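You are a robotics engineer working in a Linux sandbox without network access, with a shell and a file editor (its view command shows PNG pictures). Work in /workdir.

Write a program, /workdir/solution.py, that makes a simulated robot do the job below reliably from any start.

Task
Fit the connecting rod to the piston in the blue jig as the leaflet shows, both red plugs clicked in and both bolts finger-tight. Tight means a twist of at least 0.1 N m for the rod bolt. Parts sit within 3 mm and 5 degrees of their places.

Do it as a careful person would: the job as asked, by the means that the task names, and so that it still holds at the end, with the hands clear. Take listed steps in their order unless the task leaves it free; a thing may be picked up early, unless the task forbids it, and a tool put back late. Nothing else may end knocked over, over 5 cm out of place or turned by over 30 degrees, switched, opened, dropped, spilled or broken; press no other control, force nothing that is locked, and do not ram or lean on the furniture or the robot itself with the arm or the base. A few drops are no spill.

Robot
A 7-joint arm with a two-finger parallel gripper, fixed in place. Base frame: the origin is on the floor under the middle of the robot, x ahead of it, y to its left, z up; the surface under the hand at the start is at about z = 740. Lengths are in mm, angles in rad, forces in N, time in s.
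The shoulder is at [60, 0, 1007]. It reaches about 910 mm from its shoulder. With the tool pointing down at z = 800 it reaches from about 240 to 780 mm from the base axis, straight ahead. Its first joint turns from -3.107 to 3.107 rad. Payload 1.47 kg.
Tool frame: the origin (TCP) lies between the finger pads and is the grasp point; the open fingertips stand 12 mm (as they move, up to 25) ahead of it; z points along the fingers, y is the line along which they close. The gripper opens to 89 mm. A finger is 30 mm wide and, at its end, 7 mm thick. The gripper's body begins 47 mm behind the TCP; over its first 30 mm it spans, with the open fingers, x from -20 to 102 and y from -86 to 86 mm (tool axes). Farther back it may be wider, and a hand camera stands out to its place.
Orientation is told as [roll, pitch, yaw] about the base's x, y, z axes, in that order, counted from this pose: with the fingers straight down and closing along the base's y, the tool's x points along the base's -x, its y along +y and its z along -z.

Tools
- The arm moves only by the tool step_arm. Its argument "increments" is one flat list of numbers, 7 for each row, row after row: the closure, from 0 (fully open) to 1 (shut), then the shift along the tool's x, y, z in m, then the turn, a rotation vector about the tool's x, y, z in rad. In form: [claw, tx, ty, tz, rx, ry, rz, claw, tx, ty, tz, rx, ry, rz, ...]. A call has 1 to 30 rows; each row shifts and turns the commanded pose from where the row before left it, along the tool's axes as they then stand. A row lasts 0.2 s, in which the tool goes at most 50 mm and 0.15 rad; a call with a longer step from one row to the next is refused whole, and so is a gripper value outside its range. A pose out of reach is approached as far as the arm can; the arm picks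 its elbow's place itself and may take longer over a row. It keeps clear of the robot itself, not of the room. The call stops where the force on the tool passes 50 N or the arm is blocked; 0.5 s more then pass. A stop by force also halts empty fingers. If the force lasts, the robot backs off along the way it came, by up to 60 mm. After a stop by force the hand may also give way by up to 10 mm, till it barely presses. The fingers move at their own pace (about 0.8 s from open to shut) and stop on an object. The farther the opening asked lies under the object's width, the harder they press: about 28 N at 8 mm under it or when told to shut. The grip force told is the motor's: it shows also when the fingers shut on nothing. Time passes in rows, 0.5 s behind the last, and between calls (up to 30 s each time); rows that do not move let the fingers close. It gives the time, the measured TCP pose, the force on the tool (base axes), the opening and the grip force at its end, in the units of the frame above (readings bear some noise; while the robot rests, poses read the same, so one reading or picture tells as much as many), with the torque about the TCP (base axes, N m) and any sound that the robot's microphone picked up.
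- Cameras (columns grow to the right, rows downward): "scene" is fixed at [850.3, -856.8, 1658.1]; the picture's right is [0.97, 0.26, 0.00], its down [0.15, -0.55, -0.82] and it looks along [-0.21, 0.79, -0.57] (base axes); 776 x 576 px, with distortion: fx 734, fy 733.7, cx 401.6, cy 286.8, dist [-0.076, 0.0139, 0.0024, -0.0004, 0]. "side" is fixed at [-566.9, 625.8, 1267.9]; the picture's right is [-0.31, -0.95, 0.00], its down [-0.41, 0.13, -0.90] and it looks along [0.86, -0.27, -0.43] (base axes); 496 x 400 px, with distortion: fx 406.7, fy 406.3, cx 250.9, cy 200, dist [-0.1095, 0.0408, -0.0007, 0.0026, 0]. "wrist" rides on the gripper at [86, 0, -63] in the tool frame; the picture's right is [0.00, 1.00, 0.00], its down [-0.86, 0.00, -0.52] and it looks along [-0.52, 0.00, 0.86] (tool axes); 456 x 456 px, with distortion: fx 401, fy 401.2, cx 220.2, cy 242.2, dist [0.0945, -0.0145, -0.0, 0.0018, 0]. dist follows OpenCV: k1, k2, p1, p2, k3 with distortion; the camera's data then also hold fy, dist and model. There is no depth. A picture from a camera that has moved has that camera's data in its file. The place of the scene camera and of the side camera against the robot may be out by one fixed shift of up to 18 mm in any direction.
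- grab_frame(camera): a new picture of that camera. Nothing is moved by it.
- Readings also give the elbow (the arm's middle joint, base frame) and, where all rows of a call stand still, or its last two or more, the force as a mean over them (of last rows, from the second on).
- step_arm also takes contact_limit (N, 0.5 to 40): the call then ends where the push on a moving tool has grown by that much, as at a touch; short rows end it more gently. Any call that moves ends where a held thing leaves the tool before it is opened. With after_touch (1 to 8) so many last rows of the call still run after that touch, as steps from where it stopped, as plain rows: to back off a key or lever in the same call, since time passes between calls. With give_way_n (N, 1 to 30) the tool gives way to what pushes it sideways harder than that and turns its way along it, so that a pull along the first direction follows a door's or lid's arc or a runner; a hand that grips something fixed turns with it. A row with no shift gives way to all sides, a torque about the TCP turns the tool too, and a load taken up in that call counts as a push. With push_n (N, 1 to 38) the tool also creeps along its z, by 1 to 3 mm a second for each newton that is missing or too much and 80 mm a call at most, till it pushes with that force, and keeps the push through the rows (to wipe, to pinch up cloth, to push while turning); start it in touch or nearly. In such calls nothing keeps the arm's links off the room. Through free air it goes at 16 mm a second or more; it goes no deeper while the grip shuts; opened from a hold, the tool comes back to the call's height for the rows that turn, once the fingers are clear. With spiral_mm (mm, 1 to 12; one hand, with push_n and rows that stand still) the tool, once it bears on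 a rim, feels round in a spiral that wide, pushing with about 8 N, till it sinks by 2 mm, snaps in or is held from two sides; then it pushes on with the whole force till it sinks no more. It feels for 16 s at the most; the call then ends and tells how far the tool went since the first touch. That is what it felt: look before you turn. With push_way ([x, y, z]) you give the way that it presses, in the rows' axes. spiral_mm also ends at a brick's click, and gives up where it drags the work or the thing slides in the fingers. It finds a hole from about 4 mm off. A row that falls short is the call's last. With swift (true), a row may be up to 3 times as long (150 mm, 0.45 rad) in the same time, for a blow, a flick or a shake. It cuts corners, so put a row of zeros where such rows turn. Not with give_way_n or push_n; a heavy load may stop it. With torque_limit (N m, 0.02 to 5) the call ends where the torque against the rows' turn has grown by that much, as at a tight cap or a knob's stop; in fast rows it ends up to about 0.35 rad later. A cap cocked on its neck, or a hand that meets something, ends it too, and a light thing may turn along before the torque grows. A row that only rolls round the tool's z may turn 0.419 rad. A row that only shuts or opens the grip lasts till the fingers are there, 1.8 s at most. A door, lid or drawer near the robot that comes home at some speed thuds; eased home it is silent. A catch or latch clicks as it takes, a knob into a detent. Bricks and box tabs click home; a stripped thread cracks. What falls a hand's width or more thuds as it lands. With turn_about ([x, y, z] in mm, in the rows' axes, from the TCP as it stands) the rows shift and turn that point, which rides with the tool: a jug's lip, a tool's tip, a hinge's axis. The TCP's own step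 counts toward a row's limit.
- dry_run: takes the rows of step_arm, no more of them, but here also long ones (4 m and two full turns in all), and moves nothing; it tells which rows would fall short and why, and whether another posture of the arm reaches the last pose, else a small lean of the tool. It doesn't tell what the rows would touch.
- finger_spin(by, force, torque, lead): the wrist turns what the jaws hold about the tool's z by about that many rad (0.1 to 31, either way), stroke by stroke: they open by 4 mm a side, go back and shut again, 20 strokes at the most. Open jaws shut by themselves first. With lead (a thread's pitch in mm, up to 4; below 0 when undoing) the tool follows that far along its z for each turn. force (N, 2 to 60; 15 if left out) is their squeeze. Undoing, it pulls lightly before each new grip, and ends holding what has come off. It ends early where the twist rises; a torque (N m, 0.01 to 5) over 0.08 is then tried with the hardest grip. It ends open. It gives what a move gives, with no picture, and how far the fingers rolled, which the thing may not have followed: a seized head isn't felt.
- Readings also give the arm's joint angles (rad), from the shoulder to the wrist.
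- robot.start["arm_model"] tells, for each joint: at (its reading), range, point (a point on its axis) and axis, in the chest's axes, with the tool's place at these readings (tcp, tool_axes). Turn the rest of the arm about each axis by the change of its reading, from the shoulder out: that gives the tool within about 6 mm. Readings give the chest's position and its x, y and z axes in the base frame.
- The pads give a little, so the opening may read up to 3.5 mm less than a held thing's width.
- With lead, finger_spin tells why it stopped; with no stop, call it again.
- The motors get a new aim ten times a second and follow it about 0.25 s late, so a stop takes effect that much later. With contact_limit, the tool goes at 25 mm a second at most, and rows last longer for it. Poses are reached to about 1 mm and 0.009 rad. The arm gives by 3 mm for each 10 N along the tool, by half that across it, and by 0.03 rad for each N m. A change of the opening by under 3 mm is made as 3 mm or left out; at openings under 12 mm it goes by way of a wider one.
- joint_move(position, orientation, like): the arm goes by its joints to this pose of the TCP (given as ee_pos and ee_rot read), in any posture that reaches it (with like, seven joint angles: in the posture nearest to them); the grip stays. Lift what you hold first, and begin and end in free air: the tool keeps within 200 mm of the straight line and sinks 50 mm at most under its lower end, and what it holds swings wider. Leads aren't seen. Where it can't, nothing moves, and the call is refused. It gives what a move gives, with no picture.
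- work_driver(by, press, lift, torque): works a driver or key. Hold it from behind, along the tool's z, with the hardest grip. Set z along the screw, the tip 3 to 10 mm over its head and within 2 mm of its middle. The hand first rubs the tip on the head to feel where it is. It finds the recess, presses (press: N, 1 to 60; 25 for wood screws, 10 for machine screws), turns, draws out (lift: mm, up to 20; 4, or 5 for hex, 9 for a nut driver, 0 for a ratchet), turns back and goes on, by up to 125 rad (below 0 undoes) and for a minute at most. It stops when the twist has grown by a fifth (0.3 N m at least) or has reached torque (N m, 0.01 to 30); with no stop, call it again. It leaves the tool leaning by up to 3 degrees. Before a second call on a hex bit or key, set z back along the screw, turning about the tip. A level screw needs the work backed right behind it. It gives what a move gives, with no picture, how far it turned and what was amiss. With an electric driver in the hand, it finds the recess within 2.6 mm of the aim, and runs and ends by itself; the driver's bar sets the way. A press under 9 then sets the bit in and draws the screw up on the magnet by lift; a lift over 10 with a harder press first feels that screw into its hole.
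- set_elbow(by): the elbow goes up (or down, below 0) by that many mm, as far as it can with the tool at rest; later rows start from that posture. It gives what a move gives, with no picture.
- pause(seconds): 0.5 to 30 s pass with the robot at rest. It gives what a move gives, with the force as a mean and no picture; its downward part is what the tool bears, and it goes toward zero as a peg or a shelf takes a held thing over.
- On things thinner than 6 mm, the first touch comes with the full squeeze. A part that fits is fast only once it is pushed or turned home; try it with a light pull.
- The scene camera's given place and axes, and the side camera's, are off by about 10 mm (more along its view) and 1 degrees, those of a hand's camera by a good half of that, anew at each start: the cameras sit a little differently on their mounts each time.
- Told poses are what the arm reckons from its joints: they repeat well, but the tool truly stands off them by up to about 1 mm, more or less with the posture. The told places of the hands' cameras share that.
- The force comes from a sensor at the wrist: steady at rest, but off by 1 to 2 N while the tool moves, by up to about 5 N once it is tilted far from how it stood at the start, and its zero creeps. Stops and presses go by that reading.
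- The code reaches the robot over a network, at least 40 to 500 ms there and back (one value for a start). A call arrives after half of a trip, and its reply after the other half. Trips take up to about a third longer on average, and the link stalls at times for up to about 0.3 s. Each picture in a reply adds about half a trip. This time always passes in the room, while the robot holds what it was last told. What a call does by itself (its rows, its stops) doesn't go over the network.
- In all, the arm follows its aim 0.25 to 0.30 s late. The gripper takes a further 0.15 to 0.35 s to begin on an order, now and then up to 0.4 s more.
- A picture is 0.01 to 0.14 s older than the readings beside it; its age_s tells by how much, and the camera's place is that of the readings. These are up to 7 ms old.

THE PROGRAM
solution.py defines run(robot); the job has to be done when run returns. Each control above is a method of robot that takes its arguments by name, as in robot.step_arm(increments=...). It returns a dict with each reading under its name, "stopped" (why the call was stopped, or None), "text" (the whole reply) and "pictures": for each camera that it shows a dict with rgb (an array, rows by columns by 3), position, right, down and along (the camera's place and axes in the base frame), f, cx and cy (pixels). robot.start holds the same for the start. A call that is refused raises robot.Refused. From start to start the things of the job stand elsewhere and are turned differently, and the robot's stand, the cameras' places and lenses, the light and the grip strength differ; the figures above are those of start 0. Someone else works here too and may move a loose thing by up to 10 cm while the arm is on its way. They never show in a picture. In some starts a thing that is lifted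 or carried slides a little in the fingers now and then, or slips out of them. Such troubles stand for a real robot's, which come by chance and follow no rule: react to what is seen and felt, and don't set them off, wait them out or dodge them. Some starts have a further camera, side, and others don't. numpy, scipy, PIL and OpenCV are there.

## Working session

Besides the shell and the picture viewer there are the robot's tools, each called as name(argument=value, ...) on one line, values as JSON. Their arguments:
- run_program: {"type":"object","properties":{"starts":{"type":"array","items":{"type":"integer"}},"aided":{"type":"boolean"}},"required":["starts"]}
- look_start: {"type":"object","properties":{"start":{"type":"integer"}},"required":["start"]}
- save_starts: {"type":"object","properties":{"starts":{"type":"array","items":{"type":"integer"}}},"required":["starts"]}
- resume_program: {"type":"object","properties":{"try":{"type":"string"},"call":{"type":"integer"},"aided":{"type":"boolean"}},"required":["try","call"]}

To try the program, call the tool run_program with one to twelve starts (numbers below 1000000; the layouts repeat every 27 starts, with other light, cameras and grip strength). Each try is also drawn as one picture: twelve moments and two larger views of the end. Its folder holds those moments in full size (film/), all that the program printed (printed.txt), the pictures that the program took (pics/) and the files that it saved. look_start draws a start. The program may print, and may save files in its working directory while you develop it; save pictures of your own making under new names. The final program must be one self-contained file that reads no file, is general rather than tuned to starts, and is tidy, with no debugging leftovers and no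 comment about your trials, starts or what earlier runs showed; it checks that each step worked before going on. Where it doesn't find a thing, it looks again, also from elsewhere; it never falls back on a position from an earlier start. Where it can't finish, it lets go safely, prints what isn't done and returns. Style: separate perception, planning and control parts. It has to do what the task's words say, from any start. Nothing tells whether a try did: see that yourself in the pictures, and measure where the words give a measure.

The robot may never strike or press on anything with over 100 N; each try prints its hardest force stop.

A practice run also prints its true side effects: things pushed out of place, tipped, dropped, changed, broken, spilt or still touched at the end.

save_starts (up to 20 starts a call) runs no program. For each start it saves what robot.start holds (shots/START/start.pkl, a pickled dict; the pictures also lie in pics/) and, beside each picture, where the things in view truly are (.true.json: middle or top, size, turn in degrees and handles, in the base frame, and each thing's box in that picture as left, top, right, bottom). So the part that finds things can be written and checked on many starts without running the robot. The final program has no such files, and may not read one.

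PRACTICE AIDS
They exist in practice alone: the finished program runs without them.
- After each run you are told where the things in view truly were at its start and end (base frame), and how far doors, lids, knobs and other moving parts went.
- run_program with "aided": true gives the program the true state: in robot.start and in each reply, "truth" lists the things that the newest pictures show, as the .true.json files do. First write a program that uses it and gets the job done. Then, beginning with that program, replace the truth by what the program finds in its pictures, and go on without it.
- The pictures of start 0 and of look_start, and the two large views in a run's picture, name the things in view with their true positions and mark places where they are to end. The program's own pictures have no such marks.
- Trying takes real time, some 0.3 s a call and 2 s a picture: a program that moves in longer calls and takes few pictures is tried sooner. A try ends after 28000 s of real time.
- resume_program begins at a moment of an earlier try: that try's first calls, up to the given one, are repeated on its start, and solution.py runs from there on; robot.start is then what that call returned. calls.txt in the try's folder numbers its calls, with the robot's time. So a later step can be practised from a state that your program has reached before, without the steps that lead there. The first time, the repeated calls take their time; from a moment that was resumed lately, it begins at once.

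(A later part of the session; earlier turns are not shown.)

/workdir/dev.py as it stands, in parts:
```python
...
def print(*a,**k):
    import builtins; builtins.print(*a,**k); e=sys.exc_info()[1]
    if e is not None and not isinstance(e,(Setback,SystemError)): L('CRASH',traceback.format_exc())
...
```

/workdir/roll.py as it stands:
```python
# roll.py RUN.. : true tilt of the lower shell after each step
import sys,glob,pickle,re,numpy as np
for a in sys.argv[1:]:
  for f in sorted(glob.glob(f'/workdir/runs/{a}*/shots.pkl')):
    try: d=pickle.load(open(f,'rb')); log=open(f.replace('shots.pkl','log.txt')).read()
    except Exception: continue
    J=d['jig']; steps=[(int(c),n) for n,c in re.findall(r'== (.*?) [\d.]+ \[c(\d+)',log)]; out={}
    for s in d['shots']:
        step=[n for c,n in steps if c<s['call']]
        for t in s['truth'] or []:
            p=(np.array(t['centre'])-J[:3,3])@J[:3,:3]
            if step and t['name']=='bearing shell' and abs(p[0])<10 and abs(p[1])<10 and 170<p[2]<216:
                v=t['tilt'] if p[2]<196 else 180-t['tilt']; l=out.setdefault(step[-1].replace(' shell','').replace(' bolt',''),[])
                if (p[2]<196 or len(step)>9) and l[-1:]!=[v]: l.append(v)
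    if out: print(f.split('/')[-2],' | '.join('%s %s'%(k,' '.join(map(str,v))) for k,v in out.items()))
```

View /workdir/runs/076_start166/film.png

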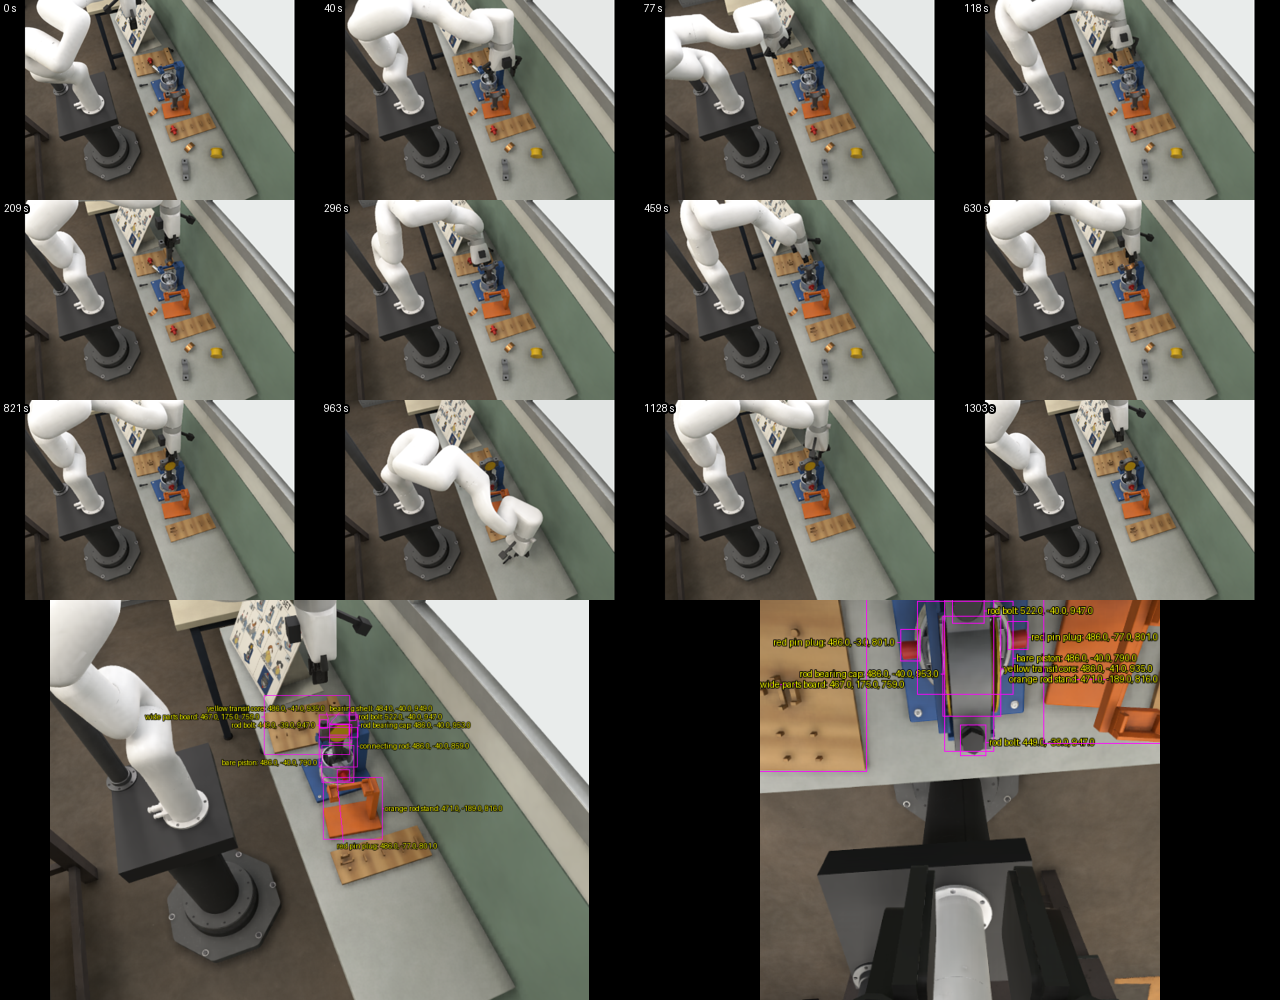

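```bash
cd /workdir; cat > t86.py <<'E'
import sys
for r in sys.argv[1:]:
    L=[l.split() for l in open(f'runs/{r}/calls.txt')]; t=[float(l[1]) for l in L]; n=[l[3] for l in L]
    out=[]
    for i in range(len(L)-300,len(L)):
        d=t[i]-t[i-1]; out.append({'joint_move':'J','grab_frame':'P','step_arm':'%.0f'%d,'finger_spin':'SPIN'}.get(n[i],n[i])+(f'<{i+1}>' if (i+1)%50==0 else ''))
    print(r,' '.join(out),'\n')
E
python t86.py 076_start163 076_start166 076_start167; sed -n '/^def make_shell/,/^def make_bolt/p' src/c_models.py; sed -n '/^def half_bearing/,/^$/p' src/c_models.py; ls runs/*/shots.pkl | wc -l; python roll.py 03 04 05 06 07 2>&1 | cut -c1-200 | tail -50
```

```text
076_start163 1 P J 1 P J J 1 P<500> 2 J 1 P 3 3 2 2 3 J 7 2 1 P 3 J J J 1 P 2 J J 1 P 4 1 P 2 3 J 3 1 P 2 3 2 3 J 1 P J J 1 P J 7 2 1 P<550> J 1 P 2 J 1 P 4 1 P 2 4 7 3 J 1 P 2 3 3 6 2 P 2 3 J 1 P J J 1 P J 1 P 5 J J 1 P J 2 P J 1 P 17 J J 1<600> P 4 1 P 2 3 J J J J J 4 4 2 3 J 1 P J 1 P 3 J 1 P 4 1 P 2 3 J J 7 2 1 P 2 1 P 2 3 3 2 3 5 J J 1 P 5<650> J 1 P 4 J 1 P 3 3 2 4 3 5 3 5 3 5 3 4 3 5 3 2 2 1 2 2 2 3 J 1 P J J 1 P J 7 2 1 P J J 1 P 16 J J J J<700> J 2 P 4 1 P 2 3 J J J 2 4 4 2 3 3 J 1 P 5 J 1 P 3 5 J J J 7 2 1 P 2 4 1 P 2 3 J J J J J J 1 P 2 1 P<750> 3 4 2 3 J 1 P J 1 P J 1 P 3 3 2 5 3 5 3 4 3 5 3 5 3 4 1 2 2 2 1 3 J 1 P J J 1 P J 

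076_start166 P J 1 P 2 J J J 1 P 4 1 P 2 3 J J J 1 P 2<400> 3 1 3 J 1 P J 1 P J J 1 P J 1 P 2 J J 1 P 4 1 P 2 3 J J 2 P 1 1 P 3 3 10 1 P 3 2 1 P 3 4 1 3 J 1 P J<450> J 1 P J 1 P J J J 1 P J J 1 P J J 1 P 17 3 J J J J 7 6 1 P 1 4 1 P 2 3 6 J J 3 3 2 3 J 1 P J 1 P 3 J<500> J 1 P 4 1 P 2 3 J J J J 1 P 2 1 1 2 1 1 2 2 3 1 3 J J 1 P J J 1 P J 1 P J J 1 P J 1 P J 1 P 3 J 2 1<550> P 4 1 P 2 3 3 J J 1 P 1 1 P 3 3 1 3 J 1 P J 1 P J 1 P 3 3 2 4 3 5 3 4 3 5 3 4 3 5 3 2 1 1 2 1 2 2 J<600> 1 P J J 1 P J J 1 P J J 1 P 5 5 J J 5 1 P 1 4 1 P 2 3 J J 2 1 P 2 1 P 3 3 1 3 J J 1 P J J 1 P J 1 P<650> 3 3 2 5 3 5 3 5 3 4 3 5 3 5 3 2 1 1 2 1 1 2 J 1 P J 1 P J 

076_start167 1 P 2 3 1 3 J 1 P J J 1 P J 1 P J J 1 P 2 J 1 P 4 1 P 2 3 5 J 1 P 3<550> 3 5 1 P 1 3 J 1 P J J 1 P J 1 P 5 J J 1 P J J J 1 P J 1 P 16 J J 1 P 1 4 1 P 2 3 8 6 J J 7 2 3 3 2 3<600> J 1 P J 1 P 3 J 1 P J 1 P J 1 P J J 1 P J J 1 P J 1 P J 1 P J 1 P 2 J 1 P 1 4 1 P 2 3 J J 7 2 1 P 2<650> 3 3 1 3 J 1 P 7 2 J J 1 P J J 1 P 2 3 2 4 3 4 3 5 3 5 3 5 3 5 3 2 1 1 2 1 1 2 J 1 P J J 1 P J J 7 2<700> 1 P J J 1 P 4 J 2 1 P 4 1 P 2 2 3 J J 7 2 1 P 1 1 P 1 2 1 1 2 1 1 2 1 1 2 1 1 2 1 1 2 1 1 2 1 1 2 2<750> 1 5 1 P 3 7 6 J J J 2 1 P 2 1 1 2 2 3 3 1 P 2 3 J 1 P J J 2 1 P J 1 P 2 3 2 4 3 4 3 4 3 4 3 4 3 4 3<800> 2 1 1 2 1 2 2 J J 1 P J J 1 P J 

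def make_shell():
    mesh = Mesh([prism(arc(26.4, 0, np.pi, 16) + arc(24.4, np.pi, 0, 16), -11.85, 11.85)])
    bow = np.array([(0, *p) for p in arc(25.4, 0, np.pi, 80)])
    grips = [Grip(23.7, X, -Z, (0, 0, 25.4), bow, 14, span(-45, 45, 15), span(-12, 12, 6), span(3, 13, 2), reserve=8),
             Grip(23.7, X, -Z, (0, 0, 25.4), bow, 14, span(135, 225, 15), span(-24, 24, 6), span(-5, 5, 1), reserve=8),
             Grip(52.8, Y, -Z, (0, 0, 1), grid(span(-11, 11, 2), [0], (1, 4)), 10, span(-180, 165, 15),
                  span(-15, 15, 5), (-0.5, 2, 6, 10), 1.0, reserve=10)]
    return Kind("shell", mesh, "copper", [UPSIDE_DOWN, np.eye(4), Z_TO_X], grips, drops=(0, 14, 19),
                tipped=pose((0, 41, 0)) @ spin(X, np.pi / 2))


def make_core():
    profile = [(0, -16), (28, -16), (28, -13.7), (24.15, -13.7), (24.15, 13.7), (28, 13.7), (28, 16), (0, 16)]
    disc = np.array([(*p, 0) for p in grid(span(-27, 27, 3), span(-27, 27, 3)) if np.hypot(*p) < 27])
    grips = [Grip(32, Z, -X, (0, 0, 0), disc, 70, [0], [0], span(-12, 8, 4)),
             Grip(56, Y, -Z, (0, 0, 0), grid([0], [0], (-14.7, 14.7)), 2, span(0, 60, 15), span(-12, 12, 4),
                  span(0, 16, 4), 1.0)]
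    return Kind("core", Mesh([lathe(profile, 32)]), "yellow", [Z_TO_X, np.eye(4)], grips, True, True)


def make_cap():
    mesh = Mesh([half_bearing(CAP_BOSS)], [hole_mark((0, y, CAP_BOSS), 4.4) for y in (-BOLT_SPAN, BOLT_SPAN)])
    grips = [Grip(24, X, -Z, (0, 0, 30), on_face(mesh, 11, 30), 70, span(-50, 50, 10), span(-12, 12, 3),
                  span(0, 9, 1.5)),
             Grip(12.2, Z, -X, (0, 0, 27.8), grid(span(-11, 11, 2), (-12, 0, 12), [27.8]), 22, [0], [0],
                  (4, 7, 10), 1.0)]
    return Kind("cap", mesh, "grey", [np.eye(4), Z_TO_X], grips,
                tipped=pose(12 * X) @ spin(Y, rad(28)) @ pose(-12 * X))


def make_bolt():
def half_bearing(boss, inner=26.7, outer=33.9):
    """The arch that is both the cap and, upside down, the rod's big end."""
    rise = math.asin(boss / outer)
    return prism([(inner, 0), (45.5, 0), (45.5, boss), *arc(outer, rise, np.pi - rise, 10),
                  (-45.5, boss), (-45.5, 0), *arc(inner, np.pi, 0, 16)[:-1]], -12, 12)

108
Traceback (most recent call last):
  File "/workdir/roll.py", line 10, in <module>
    for t in s['truth'] or []:
             ~^^^^^^^^^
KeyError: 'truth'
```

```bash
cd /workdir && cat src/q4_job.py
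```

```text
class Job:
    """Works through the leaflet: brings each part to its seat, makes it fast, and checks it."""

    TRIES = 10
    TIGHT = 0.15
    BENEATH = {"core": "lower shell", "cap": "upper shell"}

    def __init__(self, arm, lookout):
        self.arm, self.lookout, self.scene, self.handler = arm, lookout, lookout.scene, Handler(arm, lookout)
        self.seats = assembly(self.scene.jig)
        self.to_do, self.to_rake = list(self.seats), []

    def work(self):
        """Does the steps in their order; where a part would not go onto another, that one is seen to again."""
        setbacks = collections.Counter()
        while self.to_do and setbacks[self.to_do[0]] < self.TRIES:
            name = self.to_do[0]
            try:
                self.handler.recover()
                self.fit(name, self.seats[name], 0.5 * setbacks[name])
                del self.to_do[0]
            except TROUBLES as setback:
                print(f"{name}: {setback}")
                setbacks[name] += 1
                if name in self.BENEATH and self.handler.holds_load():
                    self.to_do.insert(0, self.BENEATH[name])

    def fit(self, name, seat, boldness):
        if boldness and name not in self.scene.fitted and self.scene.lacking()[seat.kind]:
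            self.look_in_seat(name, seat)
        if name not in self.scene.fitted:
            if boldness % 1 and seat.kind not in (ROD, CAP, BOLT):
                self.rake_with_cap(seat, boldness)
            self.handler.fetch(seat, boldness)
            if seat.kind is ROD:
                self.rake_out()
            visit = self.insert(seat)
            self.scene.fitted[name] = Part(seat.kind, seat.short(visit.gap if seat.kind is PIN else 0))
            self.handler.leave(visit)
        if seat.kind is PIN:
            self.push_home(name, seat, boldness)
        elif seat.kind is BOLT:
            self.tighten(name, seat, boldness)
        elif name == "lower shell":
            self.level(name, seat, boldness)
        elif seat.kind is not PLUG:
            self.check(name, seat, 4.5 if seat.kind is SHELL else 2.6, rad(12 if seat.kind is SLEEVE else 7))
        if seat.kind is ROD and boldness < 1.5:
            self.check_raking()
        if seat.kind in (CORE, CAP):
            with contextlib.suppress(Setback):
                self.centre_core(boldness)

    def space_ahead(self):
        """The room that the hand will have when the parts are fitted."""
        scene = self.scene
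        built = [Part(seat.kind, seat.T) for seat in self.seats.values() if seat.kind is not BOLT]
        return Space(self.arm.kinematics, [*scene.obstacles(*scene.loose, *scene.fitted.values()), *built])

    def rake(self, part, space):
        """Pushes a part with the load, to where it can be taken in that space if possible; tells whether it tried."""
        def freeing_first(shifts):
            freeing = [by for by in shifts[:14] if all(within_grasp(space, part, share * by) for share in (1, 0.8))]
            return [*freeing, *(0.6 * by for by in freeing), *shifts]

        return self.handler.shove(part, freeing_first)

    def rake_out(self):
        """Pushes the parts that the fingers could not get at into the open, with the rod that is in the hand."""
        ahead = self.space_ahead()
        stuck = [part for part in self.scene.loose if is_stuck(ahead, part)]
        self.to_rake = [part.kind for part in stuck]
        for part in stuck:
            with contextlib.suppress(Setback):
                if self.handler.holds_firmly() and not self.rake(part, ahead):
                    self.to_rake.remove(part.kind)

    def rake_with_cap(self, seat, boldness):
        """Borrows the cap to draw the part for the seat into the open, if the fingers cannot get at it."""
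        handler, (part, _) = self.handler, self.lookout.locate(seat)
        if is_stuck(handler.space(part), part):
            handler.fetch(raking_seat(self.scene.jig), boldness)
            self.rake(part, handler.space(part))
            handler.recover()

    def check_raking(self):
        """Looks where the raked parts went; if one is still stuck, the rod has to come out again."""
        self.handler.recover()
        for part in self.scene.loose:
            if part.kind in self.to_rake and needs_rake(self.space_ahead(), part):
                self.scene.loose.append(self.scene.fitted.pop("rod"))
                raise Setback(f"it is needed once more, to rake the {part.kind.name} out")

    def look_in_seat(self, name, seat):
        """Looks whether a part that was lost on its way has dropped into its seat, or stayed half in it."""
        views = self.lookout.close_look(Part(seat.kind, seat.short(10)), 3, (20, 40, 60))
        found = max((seated(Seat(seat.kind, seat.short(rise), seat.way), views, self.scene.bodies())
                     for rise in (0, 14, 28, 42)), key=lambda part: part.share)
        if found.share > 0.38 and seat.kind is PLUG:
            self.scene.loose.append(found)
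        elif found.share > 0.38:
            self.scene.fitted[name] = found

    def insert(self, seat):
        """Brings the load into its seat, lining it up anew where it does not go in; gives the visit."""
        arm, handler, thuds = self.arm, self.handler, self.arm.thuds
        for _ in range(3):
            visit = handler.line_up(seat)
            went_in = (self.click_in if seat.kind is PLUG else self.put_in)(visit, seat)
            something_fell = arm.thuds > thuds and seat.kind in (CORE, CAP)
            if went_in and not something_fell:
                return visit
            if not handler.holds_load():
                raise Setback("it slipped out")
            arm.shift(-seat.way * ((arm.aim[:3, 3] - visit.loaded[:3, 3]) @ seat.way), 3, 25)
            if something_fell:
                raise Setback("something fell as it went in")
        raise Setback("it does not go in")

    def put_in(self, visit, seat):
        """Lowers or slides the load in, feeling for the hole if it lands on the rim; tells whether it went in."""
        arm, handler = self.arm, self.handler
        heavy = seat.kind in (ROD, PIN)
        beyond = 0 if seat.kind in (PIN, BOLT) or seat is self.seats["upper shell"] else visit.gap + 3
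        short = handler.advance(visit, seat.way, beyond, 8 if heavy else 4)
        if seat.kind is CORE and short > 1.8 or seat.kind is BOLT and short + visit.gap > 33:
            if not (handler.holds_load() and handler.peck(visit, seat.way)):
                return False
            short = handler.advance(visit, seat.way, beyond, 4)
        if short > 1.8 and seat.kind is not CORE and handler.holds_load():
            arm.feel_in(seat.way, 8 if heavy else 5, 3)
            if handler.holds_load():
                handler.sight_load(self.lookout.picture())
        if not handler.holds_load():
            return False
        part = handler.load.part_at(arm.T)
        short = (apply(seat.T, part.mesh.middle) - part.middle) @ seat.way
        aside, angle = seat.kind.misfit(part.T, seat.short(short))
        return short < visit.gap + 2.2 and aside < 3 and angle < rad(8)

    def click_in(self, visit, seat):
        """Presses a plug in, ever harder; tells whether it clicked."""
        arm, handler, clicks = self.arm, self.handler, self.arm.clicks
        handler.advance(visit, seat.way, 6, 8)
        for force in (12, 22, 36):
            if arm.clicks == clicks and handler.holds_load():
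                arm.feel_in(seat.way, force, 2.5)
        if arm.clicks > clicks:
            arm.rest(2)
            arm.shift(arm.force / 6, 1.5, 20)
        return arm.clicks > clicks

    def reach_for(self, name, seat, holds, boldness):
        """Brings the empty hand to where it goes in to work on a fitted part with one of the holds."""
        holds.cost = holds.cost + boldness * DICE.random(len(holds))
        visit = visit_with(self.handler.space(self.scene.fitted[name]), seat, holds, AS_IT_IS)
        if visit is None:
            raise Setback("the hand cannot get at it")
        self.handler.approach(visit.loaded, visit.loaded_q, visit.width)
        self.handler.aim_by_sight(visit, self.lookout.picture())
        return visit

    def push_home(self, name, seat, boldness):
        """Pushes the pin to the piston's middle with the fingertips."""
        pin = self.scene.fitted[name]
        run = gap(pin.T, seat.T)[0] + 12
        visit = self.reach_for(name, Seat(PIN, seat.T, seat.way, [run], [(3, 0, 0)]), pin_pushes(), boldness)
        short = self.handler.advance(visit, seat.way, 2.5, 20) + visit.gap
        pin.T = seat.short(max(short, 0))
        self.arm.shift(-seat.way * 16, 3, 20)
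        if short > 2.8:
            raise Setback(f"it sticks {short:.0f} mm short of its place")

    def level(self, name, seat, boldness):
        """Draws the lower shell to the rod's middle, and presses its higher end flush with the split face."""
        for allowed in (1, 1.25, 1.5, 2, 2.5):
            views = self.check(name, seat, 6, rad(30))
            shift, roll = shell_offset(seat, views, self.scene.bodies(self.scene.fitted[name]))
            if abs(shift) > max(allowed, 1.3):
                self.clamp(name, shell_clamps(), 24, boldness)
            elif abs(roll) > rad(allowed):
                presses = shell_presses(np.sign(roll))
                visit = self.reach_for(name, Seat(SHELL, seat.T, -Z, [25], [(2, 0, 0)]), presses, boldness)
                self.handler.advance(visit, -Z, 8, 10)
                self.arm.slide(visit.loaded, 4, 30)
            else:
                return
        raise Setback("it does not lie level")

    def centre_core(self, boldness):
        """Draws the core, and with it the shells, to the rod's middle if it stands off."""
        core, seat = self.scene.fitted["core"], self.seats["core"]
        found = seated(seat, self.lookout.close_look(core, 2, (40, 60)), self.scene.bodies(core), 1.5)
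        if found.share > 0.22 and abs((found.middle - core.middle) @ self.scene.jig[:3, 0]) > 0.8:
            self.clamp("core", core_clamps(), 32, boldness)

    def clamp(self, name, holds, width, boldness):
        """Centres a fitted part of that width by shutting the jaws on it and opening them again."""
        arm, seat = self.arm, self.seats[name]
        visit = self.reach_for(name, Seat(seat.kind, seat.T, -Z, [42], [(0, 0, 0)]), holds, boldness)
        if self.handler.advance(visit, -Z, 0, 5) < 2:
            arm.set_jaws(width - 3)
            arm.set_jaws(visit.width)
        arm.slide(visit.loaded, 4, 10)

    def tighten(self, name, seat, boldness):
        """Screws a bolt in with the fingers till it is tight; one that has sunk past its thread is lifted into it."""
        self.check(name, seat, 9)
        arm, sunk = self.arm, gap(self.scene.fitted[name].T, seat.T)[0] < 3.5
        turns = bolt_turns(self.handler.space(), seat)
        visit = self.reach_for(name, Seat(BOLT, seat.T, -Z, [35], [(0, 0, 0)]), turns, boldness)
        if self.handler.advance(visit, -Z, 0, 5) > 2:
            arm.slide(visit.loaded, 4, 10)
            raise Setback("the fingers do not get round its head")
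        if sunk:
            arm.set_jaws(0)
            arm.shift(12 * Z, 1, 5)
            arm.set_jaws(visit.width)
            arm.slide(visit.tool, 2, 5)
        tight = arm.screw(13, self.TIGHT, 11)
        arm.shift(35 * Z, 4, 10)
        if not tight:
            raise Setback("it does not get tight")
        self.check(name, seat)

    def check(self, name, seat, slack=2.6, slant=rad(7)):
        """Looks whether a part sits in its seat, and gives the views; if it does not, it counts as loose again."""
        scene, part, views = self.scene, self.scene.fitted[name], []
        for slants in ((40, 60), (20, 50)):
            views += self.lookout.close_look(part, 2, slants)
            found = seated(seat, views, scene.bodies(part))
            distance, angle = seat.kind.misfit(found.T, seat.T)
            if found.share > 0.22 and distance < slack and angle < slant:
                part.T = found.T if distance > 2.6 else seat.T
                return views
        del scene.fitted[name]
        if found.share > 0.3:
            scene.loose.append(found)
            raise Setback(f"it sits {distance:.1f} mm and {math.degrees(angle):.0f} degrees off")
        self.lookout.search(seat.kind, part.middle)
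        raise Setback("it is not in its place")

    def withdraw(self):
        """Empties the hand and draws the arm back from the bench."""
        self.handler.recover()
        self.handler.go_aloft()


def run(robot):
    arm = Arm(robot)
    lookout = Lookout(arm)
    for attempt in range(3):
        try:
            lookout.survey(use_fixed_cameras=attempt == 0)
            break
        except TROUBLES as setback:
            print(f"survey: {setback}")
    if lookout.scene is None:
        print("Not done: nothing was fitted, as the jig was not found.")
        return
    job = Job(arm, lookout)
    job.work()
    try:
        job.withdraw()
    except TROUBLES as setback:
        print(f"withdrawing: {setback}")
    print(f"Not done: {', '.join(job.to_do)}." if job.to_do else "All parts are fitted.")
```

```bash
cd /workdir && cat src/q3_handler.py && cat src/p5_seats.py
```

```text
class Load:
    """A part in the hand: `hold` is the tool's pose in the part's frame, `origin` the visit that picked it up."""

    def __init__(self, kind, hold, opening, origin):
        self.kind, self.hold, self.opening, self.origin = kind, hold, opening, origin

    @property
    def balls(self):
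        return load_of(self.kind, self.hold)

    def part_at(self, tool):
        return Part(self.kind, tool @ inv(self.hold))


class Handler:
    """Picks parts up, carries them and sets them down. `unsure` are places where things may not lie as charted."""

    def __init__(self, arm, lookout):
        self.arm, self.lookout, self.scene, self.load, self.unsure = arm, lookout, lookout.scene, None, []

    def space(self, *without):
        return Space(self.arm.kinematics, self.scene.obstacles(*without))

    def go_aloft(self):
        """Draws the arm back, high over the bench."""
        q = np.array([heading(self.scene.jig[:3, 3]), -0.3, 0, 1.9, 0, np.pi - 1.6, 0])
        self.arm.travel(self.scene.obstacles(), self.arm.kinematics.forward(q)[0][0], q)

    def approach(self, goal, posture, opening):
        """Brings the empty hand to the goal, with the jaws at the opening."""
        arm = self.arm
        if abs(opening - arm.opening) > 1:
            if min(self.space().margins(arm.q[None], round(jaws, 0))[0]
                   for jaws in np.linspace(arm.opening, opening, 5)[1:]) < 3:
                self.go_aloft()
            arm.set_jaws(opening)
        arm.travel(self.scene.obstacles(), goal, posture)

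    def pick(self, part, views, visit):
        arm, scene, kind, others = self.arm, self.scene, part.kind, self.scene.bodies(part)
        self.approach(visit.empty, visit.empty_q, visit.opening)
        views = [*views, self.lookout.picture()]
        seen = best_fit(kind, [part.T], views[-1:], others, spread([1, 1, 1, 0.02, 0.02, 0.02]), (4, 2))
        if seen.share < 0.2 and seen.length > 15:
            raise Setback(f"the {kind.name} is no longer there")
        arm.true_up()
        if not arm.slide(visit.tool, 3, 5) and gap(arm.T, visit.tool)[0] > 2.5:
            arm.slide(visit.empty, 4, 12)
            self.unsure.append(part.middle)
            raise Setback(f"the hand met something on its way to the {kind.name}")
        views += [self.lookout.picture()] * 2
        freedom = spread([1, 1, 0.2, 3e-4, 3e-4, 0.03] if part.lying else [1, 1, 1, 0.01, 0.01, 0.01])
        seen = best_fit(kind, [part.T], views, others, freedom, (4, 2))
        hold = clamped(kind, inv(arm.T) @ seen.T @ inv(part.T) @ visit.tool @ inv(visit.hold), visit.hold)
        arm.set_jaws(0)
        if not min(visit.width - 5, 3) < arm.opening < visit.width + 2.2:
            self.leave(visit)
            raise Setback(f"the jaws did not close on the {kind.name} as they should")
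        scene.loose.remove(part)
        self.load = Load(kind, hold, arm.opening, visit)
        if not arm.shift(visit.loaded[:3, 3] - visit.tool[:3, 3], 4, 14) or not self.holds_load():
            raise Setback(f"the {kind.name} did not come up")

    def holds_load(self):
        return self.load is not None and self.arm.opening > 0.5 * self.load.opening

    def visit_with_load(self, seat, alike=None):
        seat = copy.copy(seat)
        seat.steepest += rad(8)
        return visit_with(self.space(), seat, Holds(self.load.hold, self.load.origin.width), alike)

    def carry(self, visit):
        """Brings the load to where it goes in at the visit."""
        load = self.load
        if visit is None:
            raise Setback(f"the {load.kind.name} cannot be brought to its place as it is held")
        load.hold = visit.hold
        if np.all(np.less(gap(self.arm.aim, visit.loaded), (8, 0.12))):
            self.arm.slide(visit.loaded, 3, 12)
        else:
            self.arm.travel(self.scene.obstacles(), visit.loaded, visit.loaded_q, load.balls)
        if not self.holds_load():
            raise Setback(f"the {load.kind.name} slipped out")
        return visit

    def sight_load(self, view):
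        """Corrects the hold by what the view shows of the load; tells whether it had slid markedly."""
        expected = self.load.part_at(view.tool)
        seen = in_hand(expected, view, self.scene.bodies())
        self.load.hold = inv(seen.T) @ view.tool
        distance, angle = seen.kind.misfit(seen.T, expected.T)
        return distance > 1.2 or angle > rad(2.5)

    def aim_by_sight(self, visit, view):
        """Moves the visit by as much as the view shows the jig to be off, and trues the hand up for it."""
        scene = self.scene
        marks = [scene.jig_body, scene.piston, *(part for part in scene.fitted.values() if part.kind in (ROD, CAP))]
        visit.shift(common_shift(marks, view, scene.bodies() + ([self.load.part_at(view.tool)] if self.load else [])))
        self.arm.true_up()

    def line_up(self, seat):
        """Carries the load to its seat, and gives the visit as corrected by sight."""
        if not self.holds_load():
            raise Setback(f"the {seat.kind.name} slipped out")
        visit = self.carry(self.visit_with_load(seat))
        view = self.lookout.picture()
        if self.sight_load(view):
            anew = self.visit_with_load(seat, AS_IT_IS) or self.visit_with_load(seat)
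            if anew or gap(self.load.hold, visit.hold)[1] > rad(5):
                visit, view = self.carry(anew), self.lookout.picture()
        visit.shift(apply(visit.tool @ inv(visit.hold), seat.kind.mesh.middle) - self.load.part_at(visit.tool).middle)
        self.aim_by_sight(visit, view)
        return visit

    def advance(self, visit, way, beyond, touch):
        """Goes in at the visit till a touch, at most so far beyond it; tells how far short of it the tool stays."""
        if self.short_of(visit, way) < 16 or self.arm.slide(shifted(visit.tool, -way * 14), 2.5, touch):
            self.arm.slide(shifted(visit.tool, way * beyond), 1.2, touch)
        return self.short_of(visit, way)

    def short_of(self, visit, way):
        return (visit.tool[:3, 3] - self.arm.T[:3, 3]) @ way

    def peck(self, visit, way):
        """Lifts the load off a rim and tries it at places close by; moves the visit to where it sinks in, if any."""
        arm, rim = self.arm, self.short_of(visit, way)
        for offset in pecks(self.load.kind, visit.tool):
            arm.shift(-way * (rim + 3 - self.short_of(visit, way)), 3, 20)
            arm.slide(shifted(visit.tool, offset - way * (rim + 3)), 2, 10)
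            arm.shift(way * 8, 1.2, 4)
            if not self.holds_load():
                break
            if self.short_of(visit, way) < max(rim - 2.5, 1.8):
                visit.shift(offset)
                return True
        return False

    def leave(self, visit):
        self.load = None
        self.arm.set_jaws(visit.opening)
        self.arm.shift(visit.empty[:3, 3] - visit.tool[:3, 3], 4, 10)

    def set_down(self, visit):
        """Lowers the load onto what is under it and lets it go, as a loose part."""
        if self.advance(visit, -Z, 0 if visit.gap else 5, 4) > 13:
            self.arm.slide(visit.loaded, 4, 12)
            raise Setback(f"something is in the way of the {self.load.kind.name}")
        part = self.load.part_at(shifted(self.arm.T, -Z * visit.gap))
        part.share = 1.0
        self.scene.loose.append(part)
        self.leave(visit)

    def shove(self, part, choose):
        """Pushes a part out of a tight place, by one of the shifts chosen; tells whether there was a way to."""
        arm, load, space = self.arm, self.load, self.space(part)
        pushers = [Rake(load.kind, load.hold, load.origin.width)] if load else FINGERTIPS
        plan = plan_shove(space, part, choose(roomier_shifts(space, part)), pushers)
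        if plan is None:
            return False
        pusher, start, posture, by = plan
        if load:
            arm.travel(self.scene.obstacles(), start, posture, load.balls)
            self.unsure.append(part.middle + by)
            self.rake(by)
        else:
            self.approach(start, posture, pusher.opening)
            arm.true_up()
            arm.shift(by, 2, 8)
        went = (arm.T[:3, 3] - start[:3, 3]) @ unit(by)
        part.T = shifted(part.T, unit(by) * max(went - pusher.sway, 0))
        arm.shift(-unit(by) * np.clip(went, 0, 8), 2, 15)
        return True

    def holds_firmly(self):
        """Whether the load, by the look of it, still sits in the jaws as it was taken."""
        if not self.holds_load():
            return False
        self.sight_load(self.lookout.picture())
        distance, angle = gap(self.load.hold, self.load.origin.hold)
        return distance < 3 and angle < rad(3)

    def rake(self, by):
        """Pushes with the load, a short way at a time, as long as it stays firm in the jaws."""
        legs = math.ceil(np.linalg.norm(by) / 15)
        for leg in range(legs):
            if not self.holds_firmly():
                return
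            if not leg:
                self.arm.true_up()
            if not self.arm.shift(by / legs, 2, 4.5):
                return

    def fetch(self, seat, boldness):
        """Takes a part in such a way that it can go to the seat, by way of the bench if need be."""
        onward = 0 * Z
        for _ in range(6):
            part, views = self.lookout.locate(seat)
            transfer = Transfer(self.space(part), self.scene.jig, part, seat, boldness)
            if not transfer.has_way_in:
                raise Setback("the hand cannot get at its place")
            plan = transfer.by_grips()
            if plan is None:
                plan = transfer.anyhow()
                doubtful, before = plan is None or boldness % 1 or aslant(plan[0].tool), part.middle
                if doubtful and self.shove(part, lambda shifts: [by for by in shifts if by @ onward >= 0]):
                    onward = part.middle - before
                    continue
            if plan is None:
                raise Setback(f"there is no way to take the {part.kind.name}")
            visit, goal = plan
            self.pick(part, views, visit)
            if goal is seat:
                return
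            self.set_down(self.carry(self.visit_with_load(goal)))
        raise Setback(f"no good hold on the {seat.kind.name} was found")

    def recover(self):
        """Ends with an empty hand and a true chart: puts a load back, or looks for one that was lost."""
        arm, load = self.arm, self.load
        if load is not None:
            arm.rest(4)
            if self.holds_load():
                if gap(arm.aim, load.origin.tool)[0] > gap(load.origin.loaded, load.origin.tool)[0] + 3:
                    arm.travel(self.scene.obstacles(), load.origin.loaded, load.origin.loaded_q, load.balls)
                self.set_down(load.origin)
            elif load.kind is ROD:
                self.load, self.scene.rod_fell, arm.bumped = None, True, True
            else:
                self.load = None
                self.lookout.search(load.kind, load.part_at(arm.T).middle)
        if arm.bumped:
            arm.bumped, self.unsure = False, [None]
        while self.unsure:
            self.lookout.search(None, self.unsure.pop())


def assembly(jig):
    """The seats of all parts in the leaflet's order, each with its name."""
    def at(x, y, z, turned=np.eye(4)):
        return jig @ pose((x, y, z)) @ turned

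    def letting_go(gaps, cost_per_mm):
        return [(gap, spread, gap * cost_per_mm + extra) for gap in gaps for spread, extra in ((8, 0), (4, 0.4))]

    right, level_tool = jig[:3, 0], rad(92)
    holes = (("rear", BOLT_SPAN), ("front", -BOLT_SPAN))
    return {
        "rod": Seat(ROD, at(0, 0, SPLIT_HEIGHT), -Z, (155, 60), letting_go([0], 0)),
        "pin": Seat(PIN, at(0, 0, PIN_HEIGHT, Z_TO_X), right, [80], letting_go([27, 32, 37, 42], 0.04)),
        "right plug": Seat(PLUG, at(PISTON_FLAT, 0, PIN_HEIGHT, HALF_TURN @ Z_TO_X), -right, (31, 19),
                           letting_go([0], 0), level_tool),
        "left plug": Seat(PLUG, at(-PISTON_FLAT, 0, PIN_HEIGHT, Z_TO_X), right, [32], letting_go([0], 0), level_tool),
        **{f"{side} sleeve": Seat(SLEEVE, at(0, y, SPLIT_HEIGHT + 0.8), -Z, [24], letting_go([0, 1.5, 3], 0.2),
                                  level_tool) for side, y in holes},
        "lower shell": Seat(SHELL, at(0, 0, SPLIT_HEIGHT, UPSIDE_DOWN), -Z, [42],
                            letting_go([3, 5, 7, 9, 11], 0.2) + letting_go([14], 0.4)),
        "core": Seat(CORE, at(0, 0, SPLIT_HEIGHT, Z_TO_X), -Z, [42], letting_go([0], 0)),
        "upper shell": Seat(SHELL, at(0, 0, SPLIT_HEIGHT), -Z, [40],
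                            letting_go([6.5, 8.5, 10.5, 12.5], 0.12) + letting_go([14, 15.5, 17.5], 0.25)),
        "cap": Seat(CAP, at(0, 0, SPLIT_HEIGHT), -Z, [40], letting_go([0, 1.5, 3], 0.25)),
        **{f"{side} bolt": Seat(BOLT, at(0, y, SPLIT_HEIGHT + CAP_BOSS), -Z, [48], letting_go([8, 13, 18, 23], 0.03),
                                level_tool) for side, y in holes},
    }


def edge_on(point, tilt, opening):
    """The tool, tilted about y, with the fingertips' edge that is away from the camera on the point."""
    R = frame_from((math.sin(tilt), 0, -math.cos(tilt)), Y)
    return pose(point - R @ [-15.4 * bool(tilt), 0, fingertip(opening)], R)


def pin_pushes():
    """Poses, in the pin's frame, in which the fingertips push on its left end and fit into the piston's bore."""
    push = edge_on((-32, 0, -3), rad(35), 6)
    return Holds([inv(Z_TO_X) @ spin(X, rad(lean)) @ push for lean in span(-75, 75, 15)], 6)


def shell_presses(side):
    """Poses, in the lower shell's frame, in which the fingertips straddle a sleeve and bear on the shell's end there.

    The better ones lean a little, as the ends of a level shell lie just under the split face.
    """
    turns = [frame_from((0, side * lean, -1), across) for lean in (0.14, 0) for across in (X, -X)]
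    return Holds([UPSIDE_DOWN @ pose(side * 27 * Y - R[:, 2] * fingertip(16.5), R) for R in turns], 16.5, (0, 0, 2, 2))


def bolt_turns(space, seat):
    """Poses, in a bolt's frame, with the jaws round its head, the best with the wrist's roll in mid range."""
    holds = Holds([spin(Z, rad(yaw)) @ edge_on((0, 0, 7.8), 0, 13) for yaw in span(0, 345, 15)], 22)
    q, costs = space.postures(seat.T @ holds.T)
    return Holds(holds.T, 22, 0.5 * np.abs(q[:, 6]))[np.isfinite(costs)]


def shell_clamps():
    """Poses, in the lower shell's frame, with the jaws round it and the rod's big end."""
    return Holds([UPSIDE_DOWN @ spin(Z, rad(yaw)) @ edge_on((0, 0, -25), 0, 24) for yaw in (90, -90)], 36)


def core_clamps():
    """Poses, in the core's frame, with the jaws round both its flanges."""
    return Holds([inv(Z_TO_X) @ spin(Z, rad(yaw)) @ edge_on((0, 0, 10), 0, 32) for yaw in (90, -90)], 44)


def pecks(kind, tool):
    """The shifts by which to try again, in that order, when the core or a bolt has landed on a rim.

    The core can only be off along its axis; a bolt is mostly off the way it swivels between the pads.
    """
    across = unit(tool[:3, 1] * [1, 1, 0])
    if kind is CORE:
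        return np.outer((1.4, -1.4, 2.8, -2.8), across)
    ahead = np.cross(across, Z) * np.copysign(1, np.cross(across, Z) @ tool[:3, 2])
    steps = ((2, 0), (-2.2, 0), (1.1, 2), (1.1, -2), (-1.1, 2), (-1.1, -2), (4.2, 0), (-4.4, 0))
    return np.array(steps) @ [ahead, across]
```

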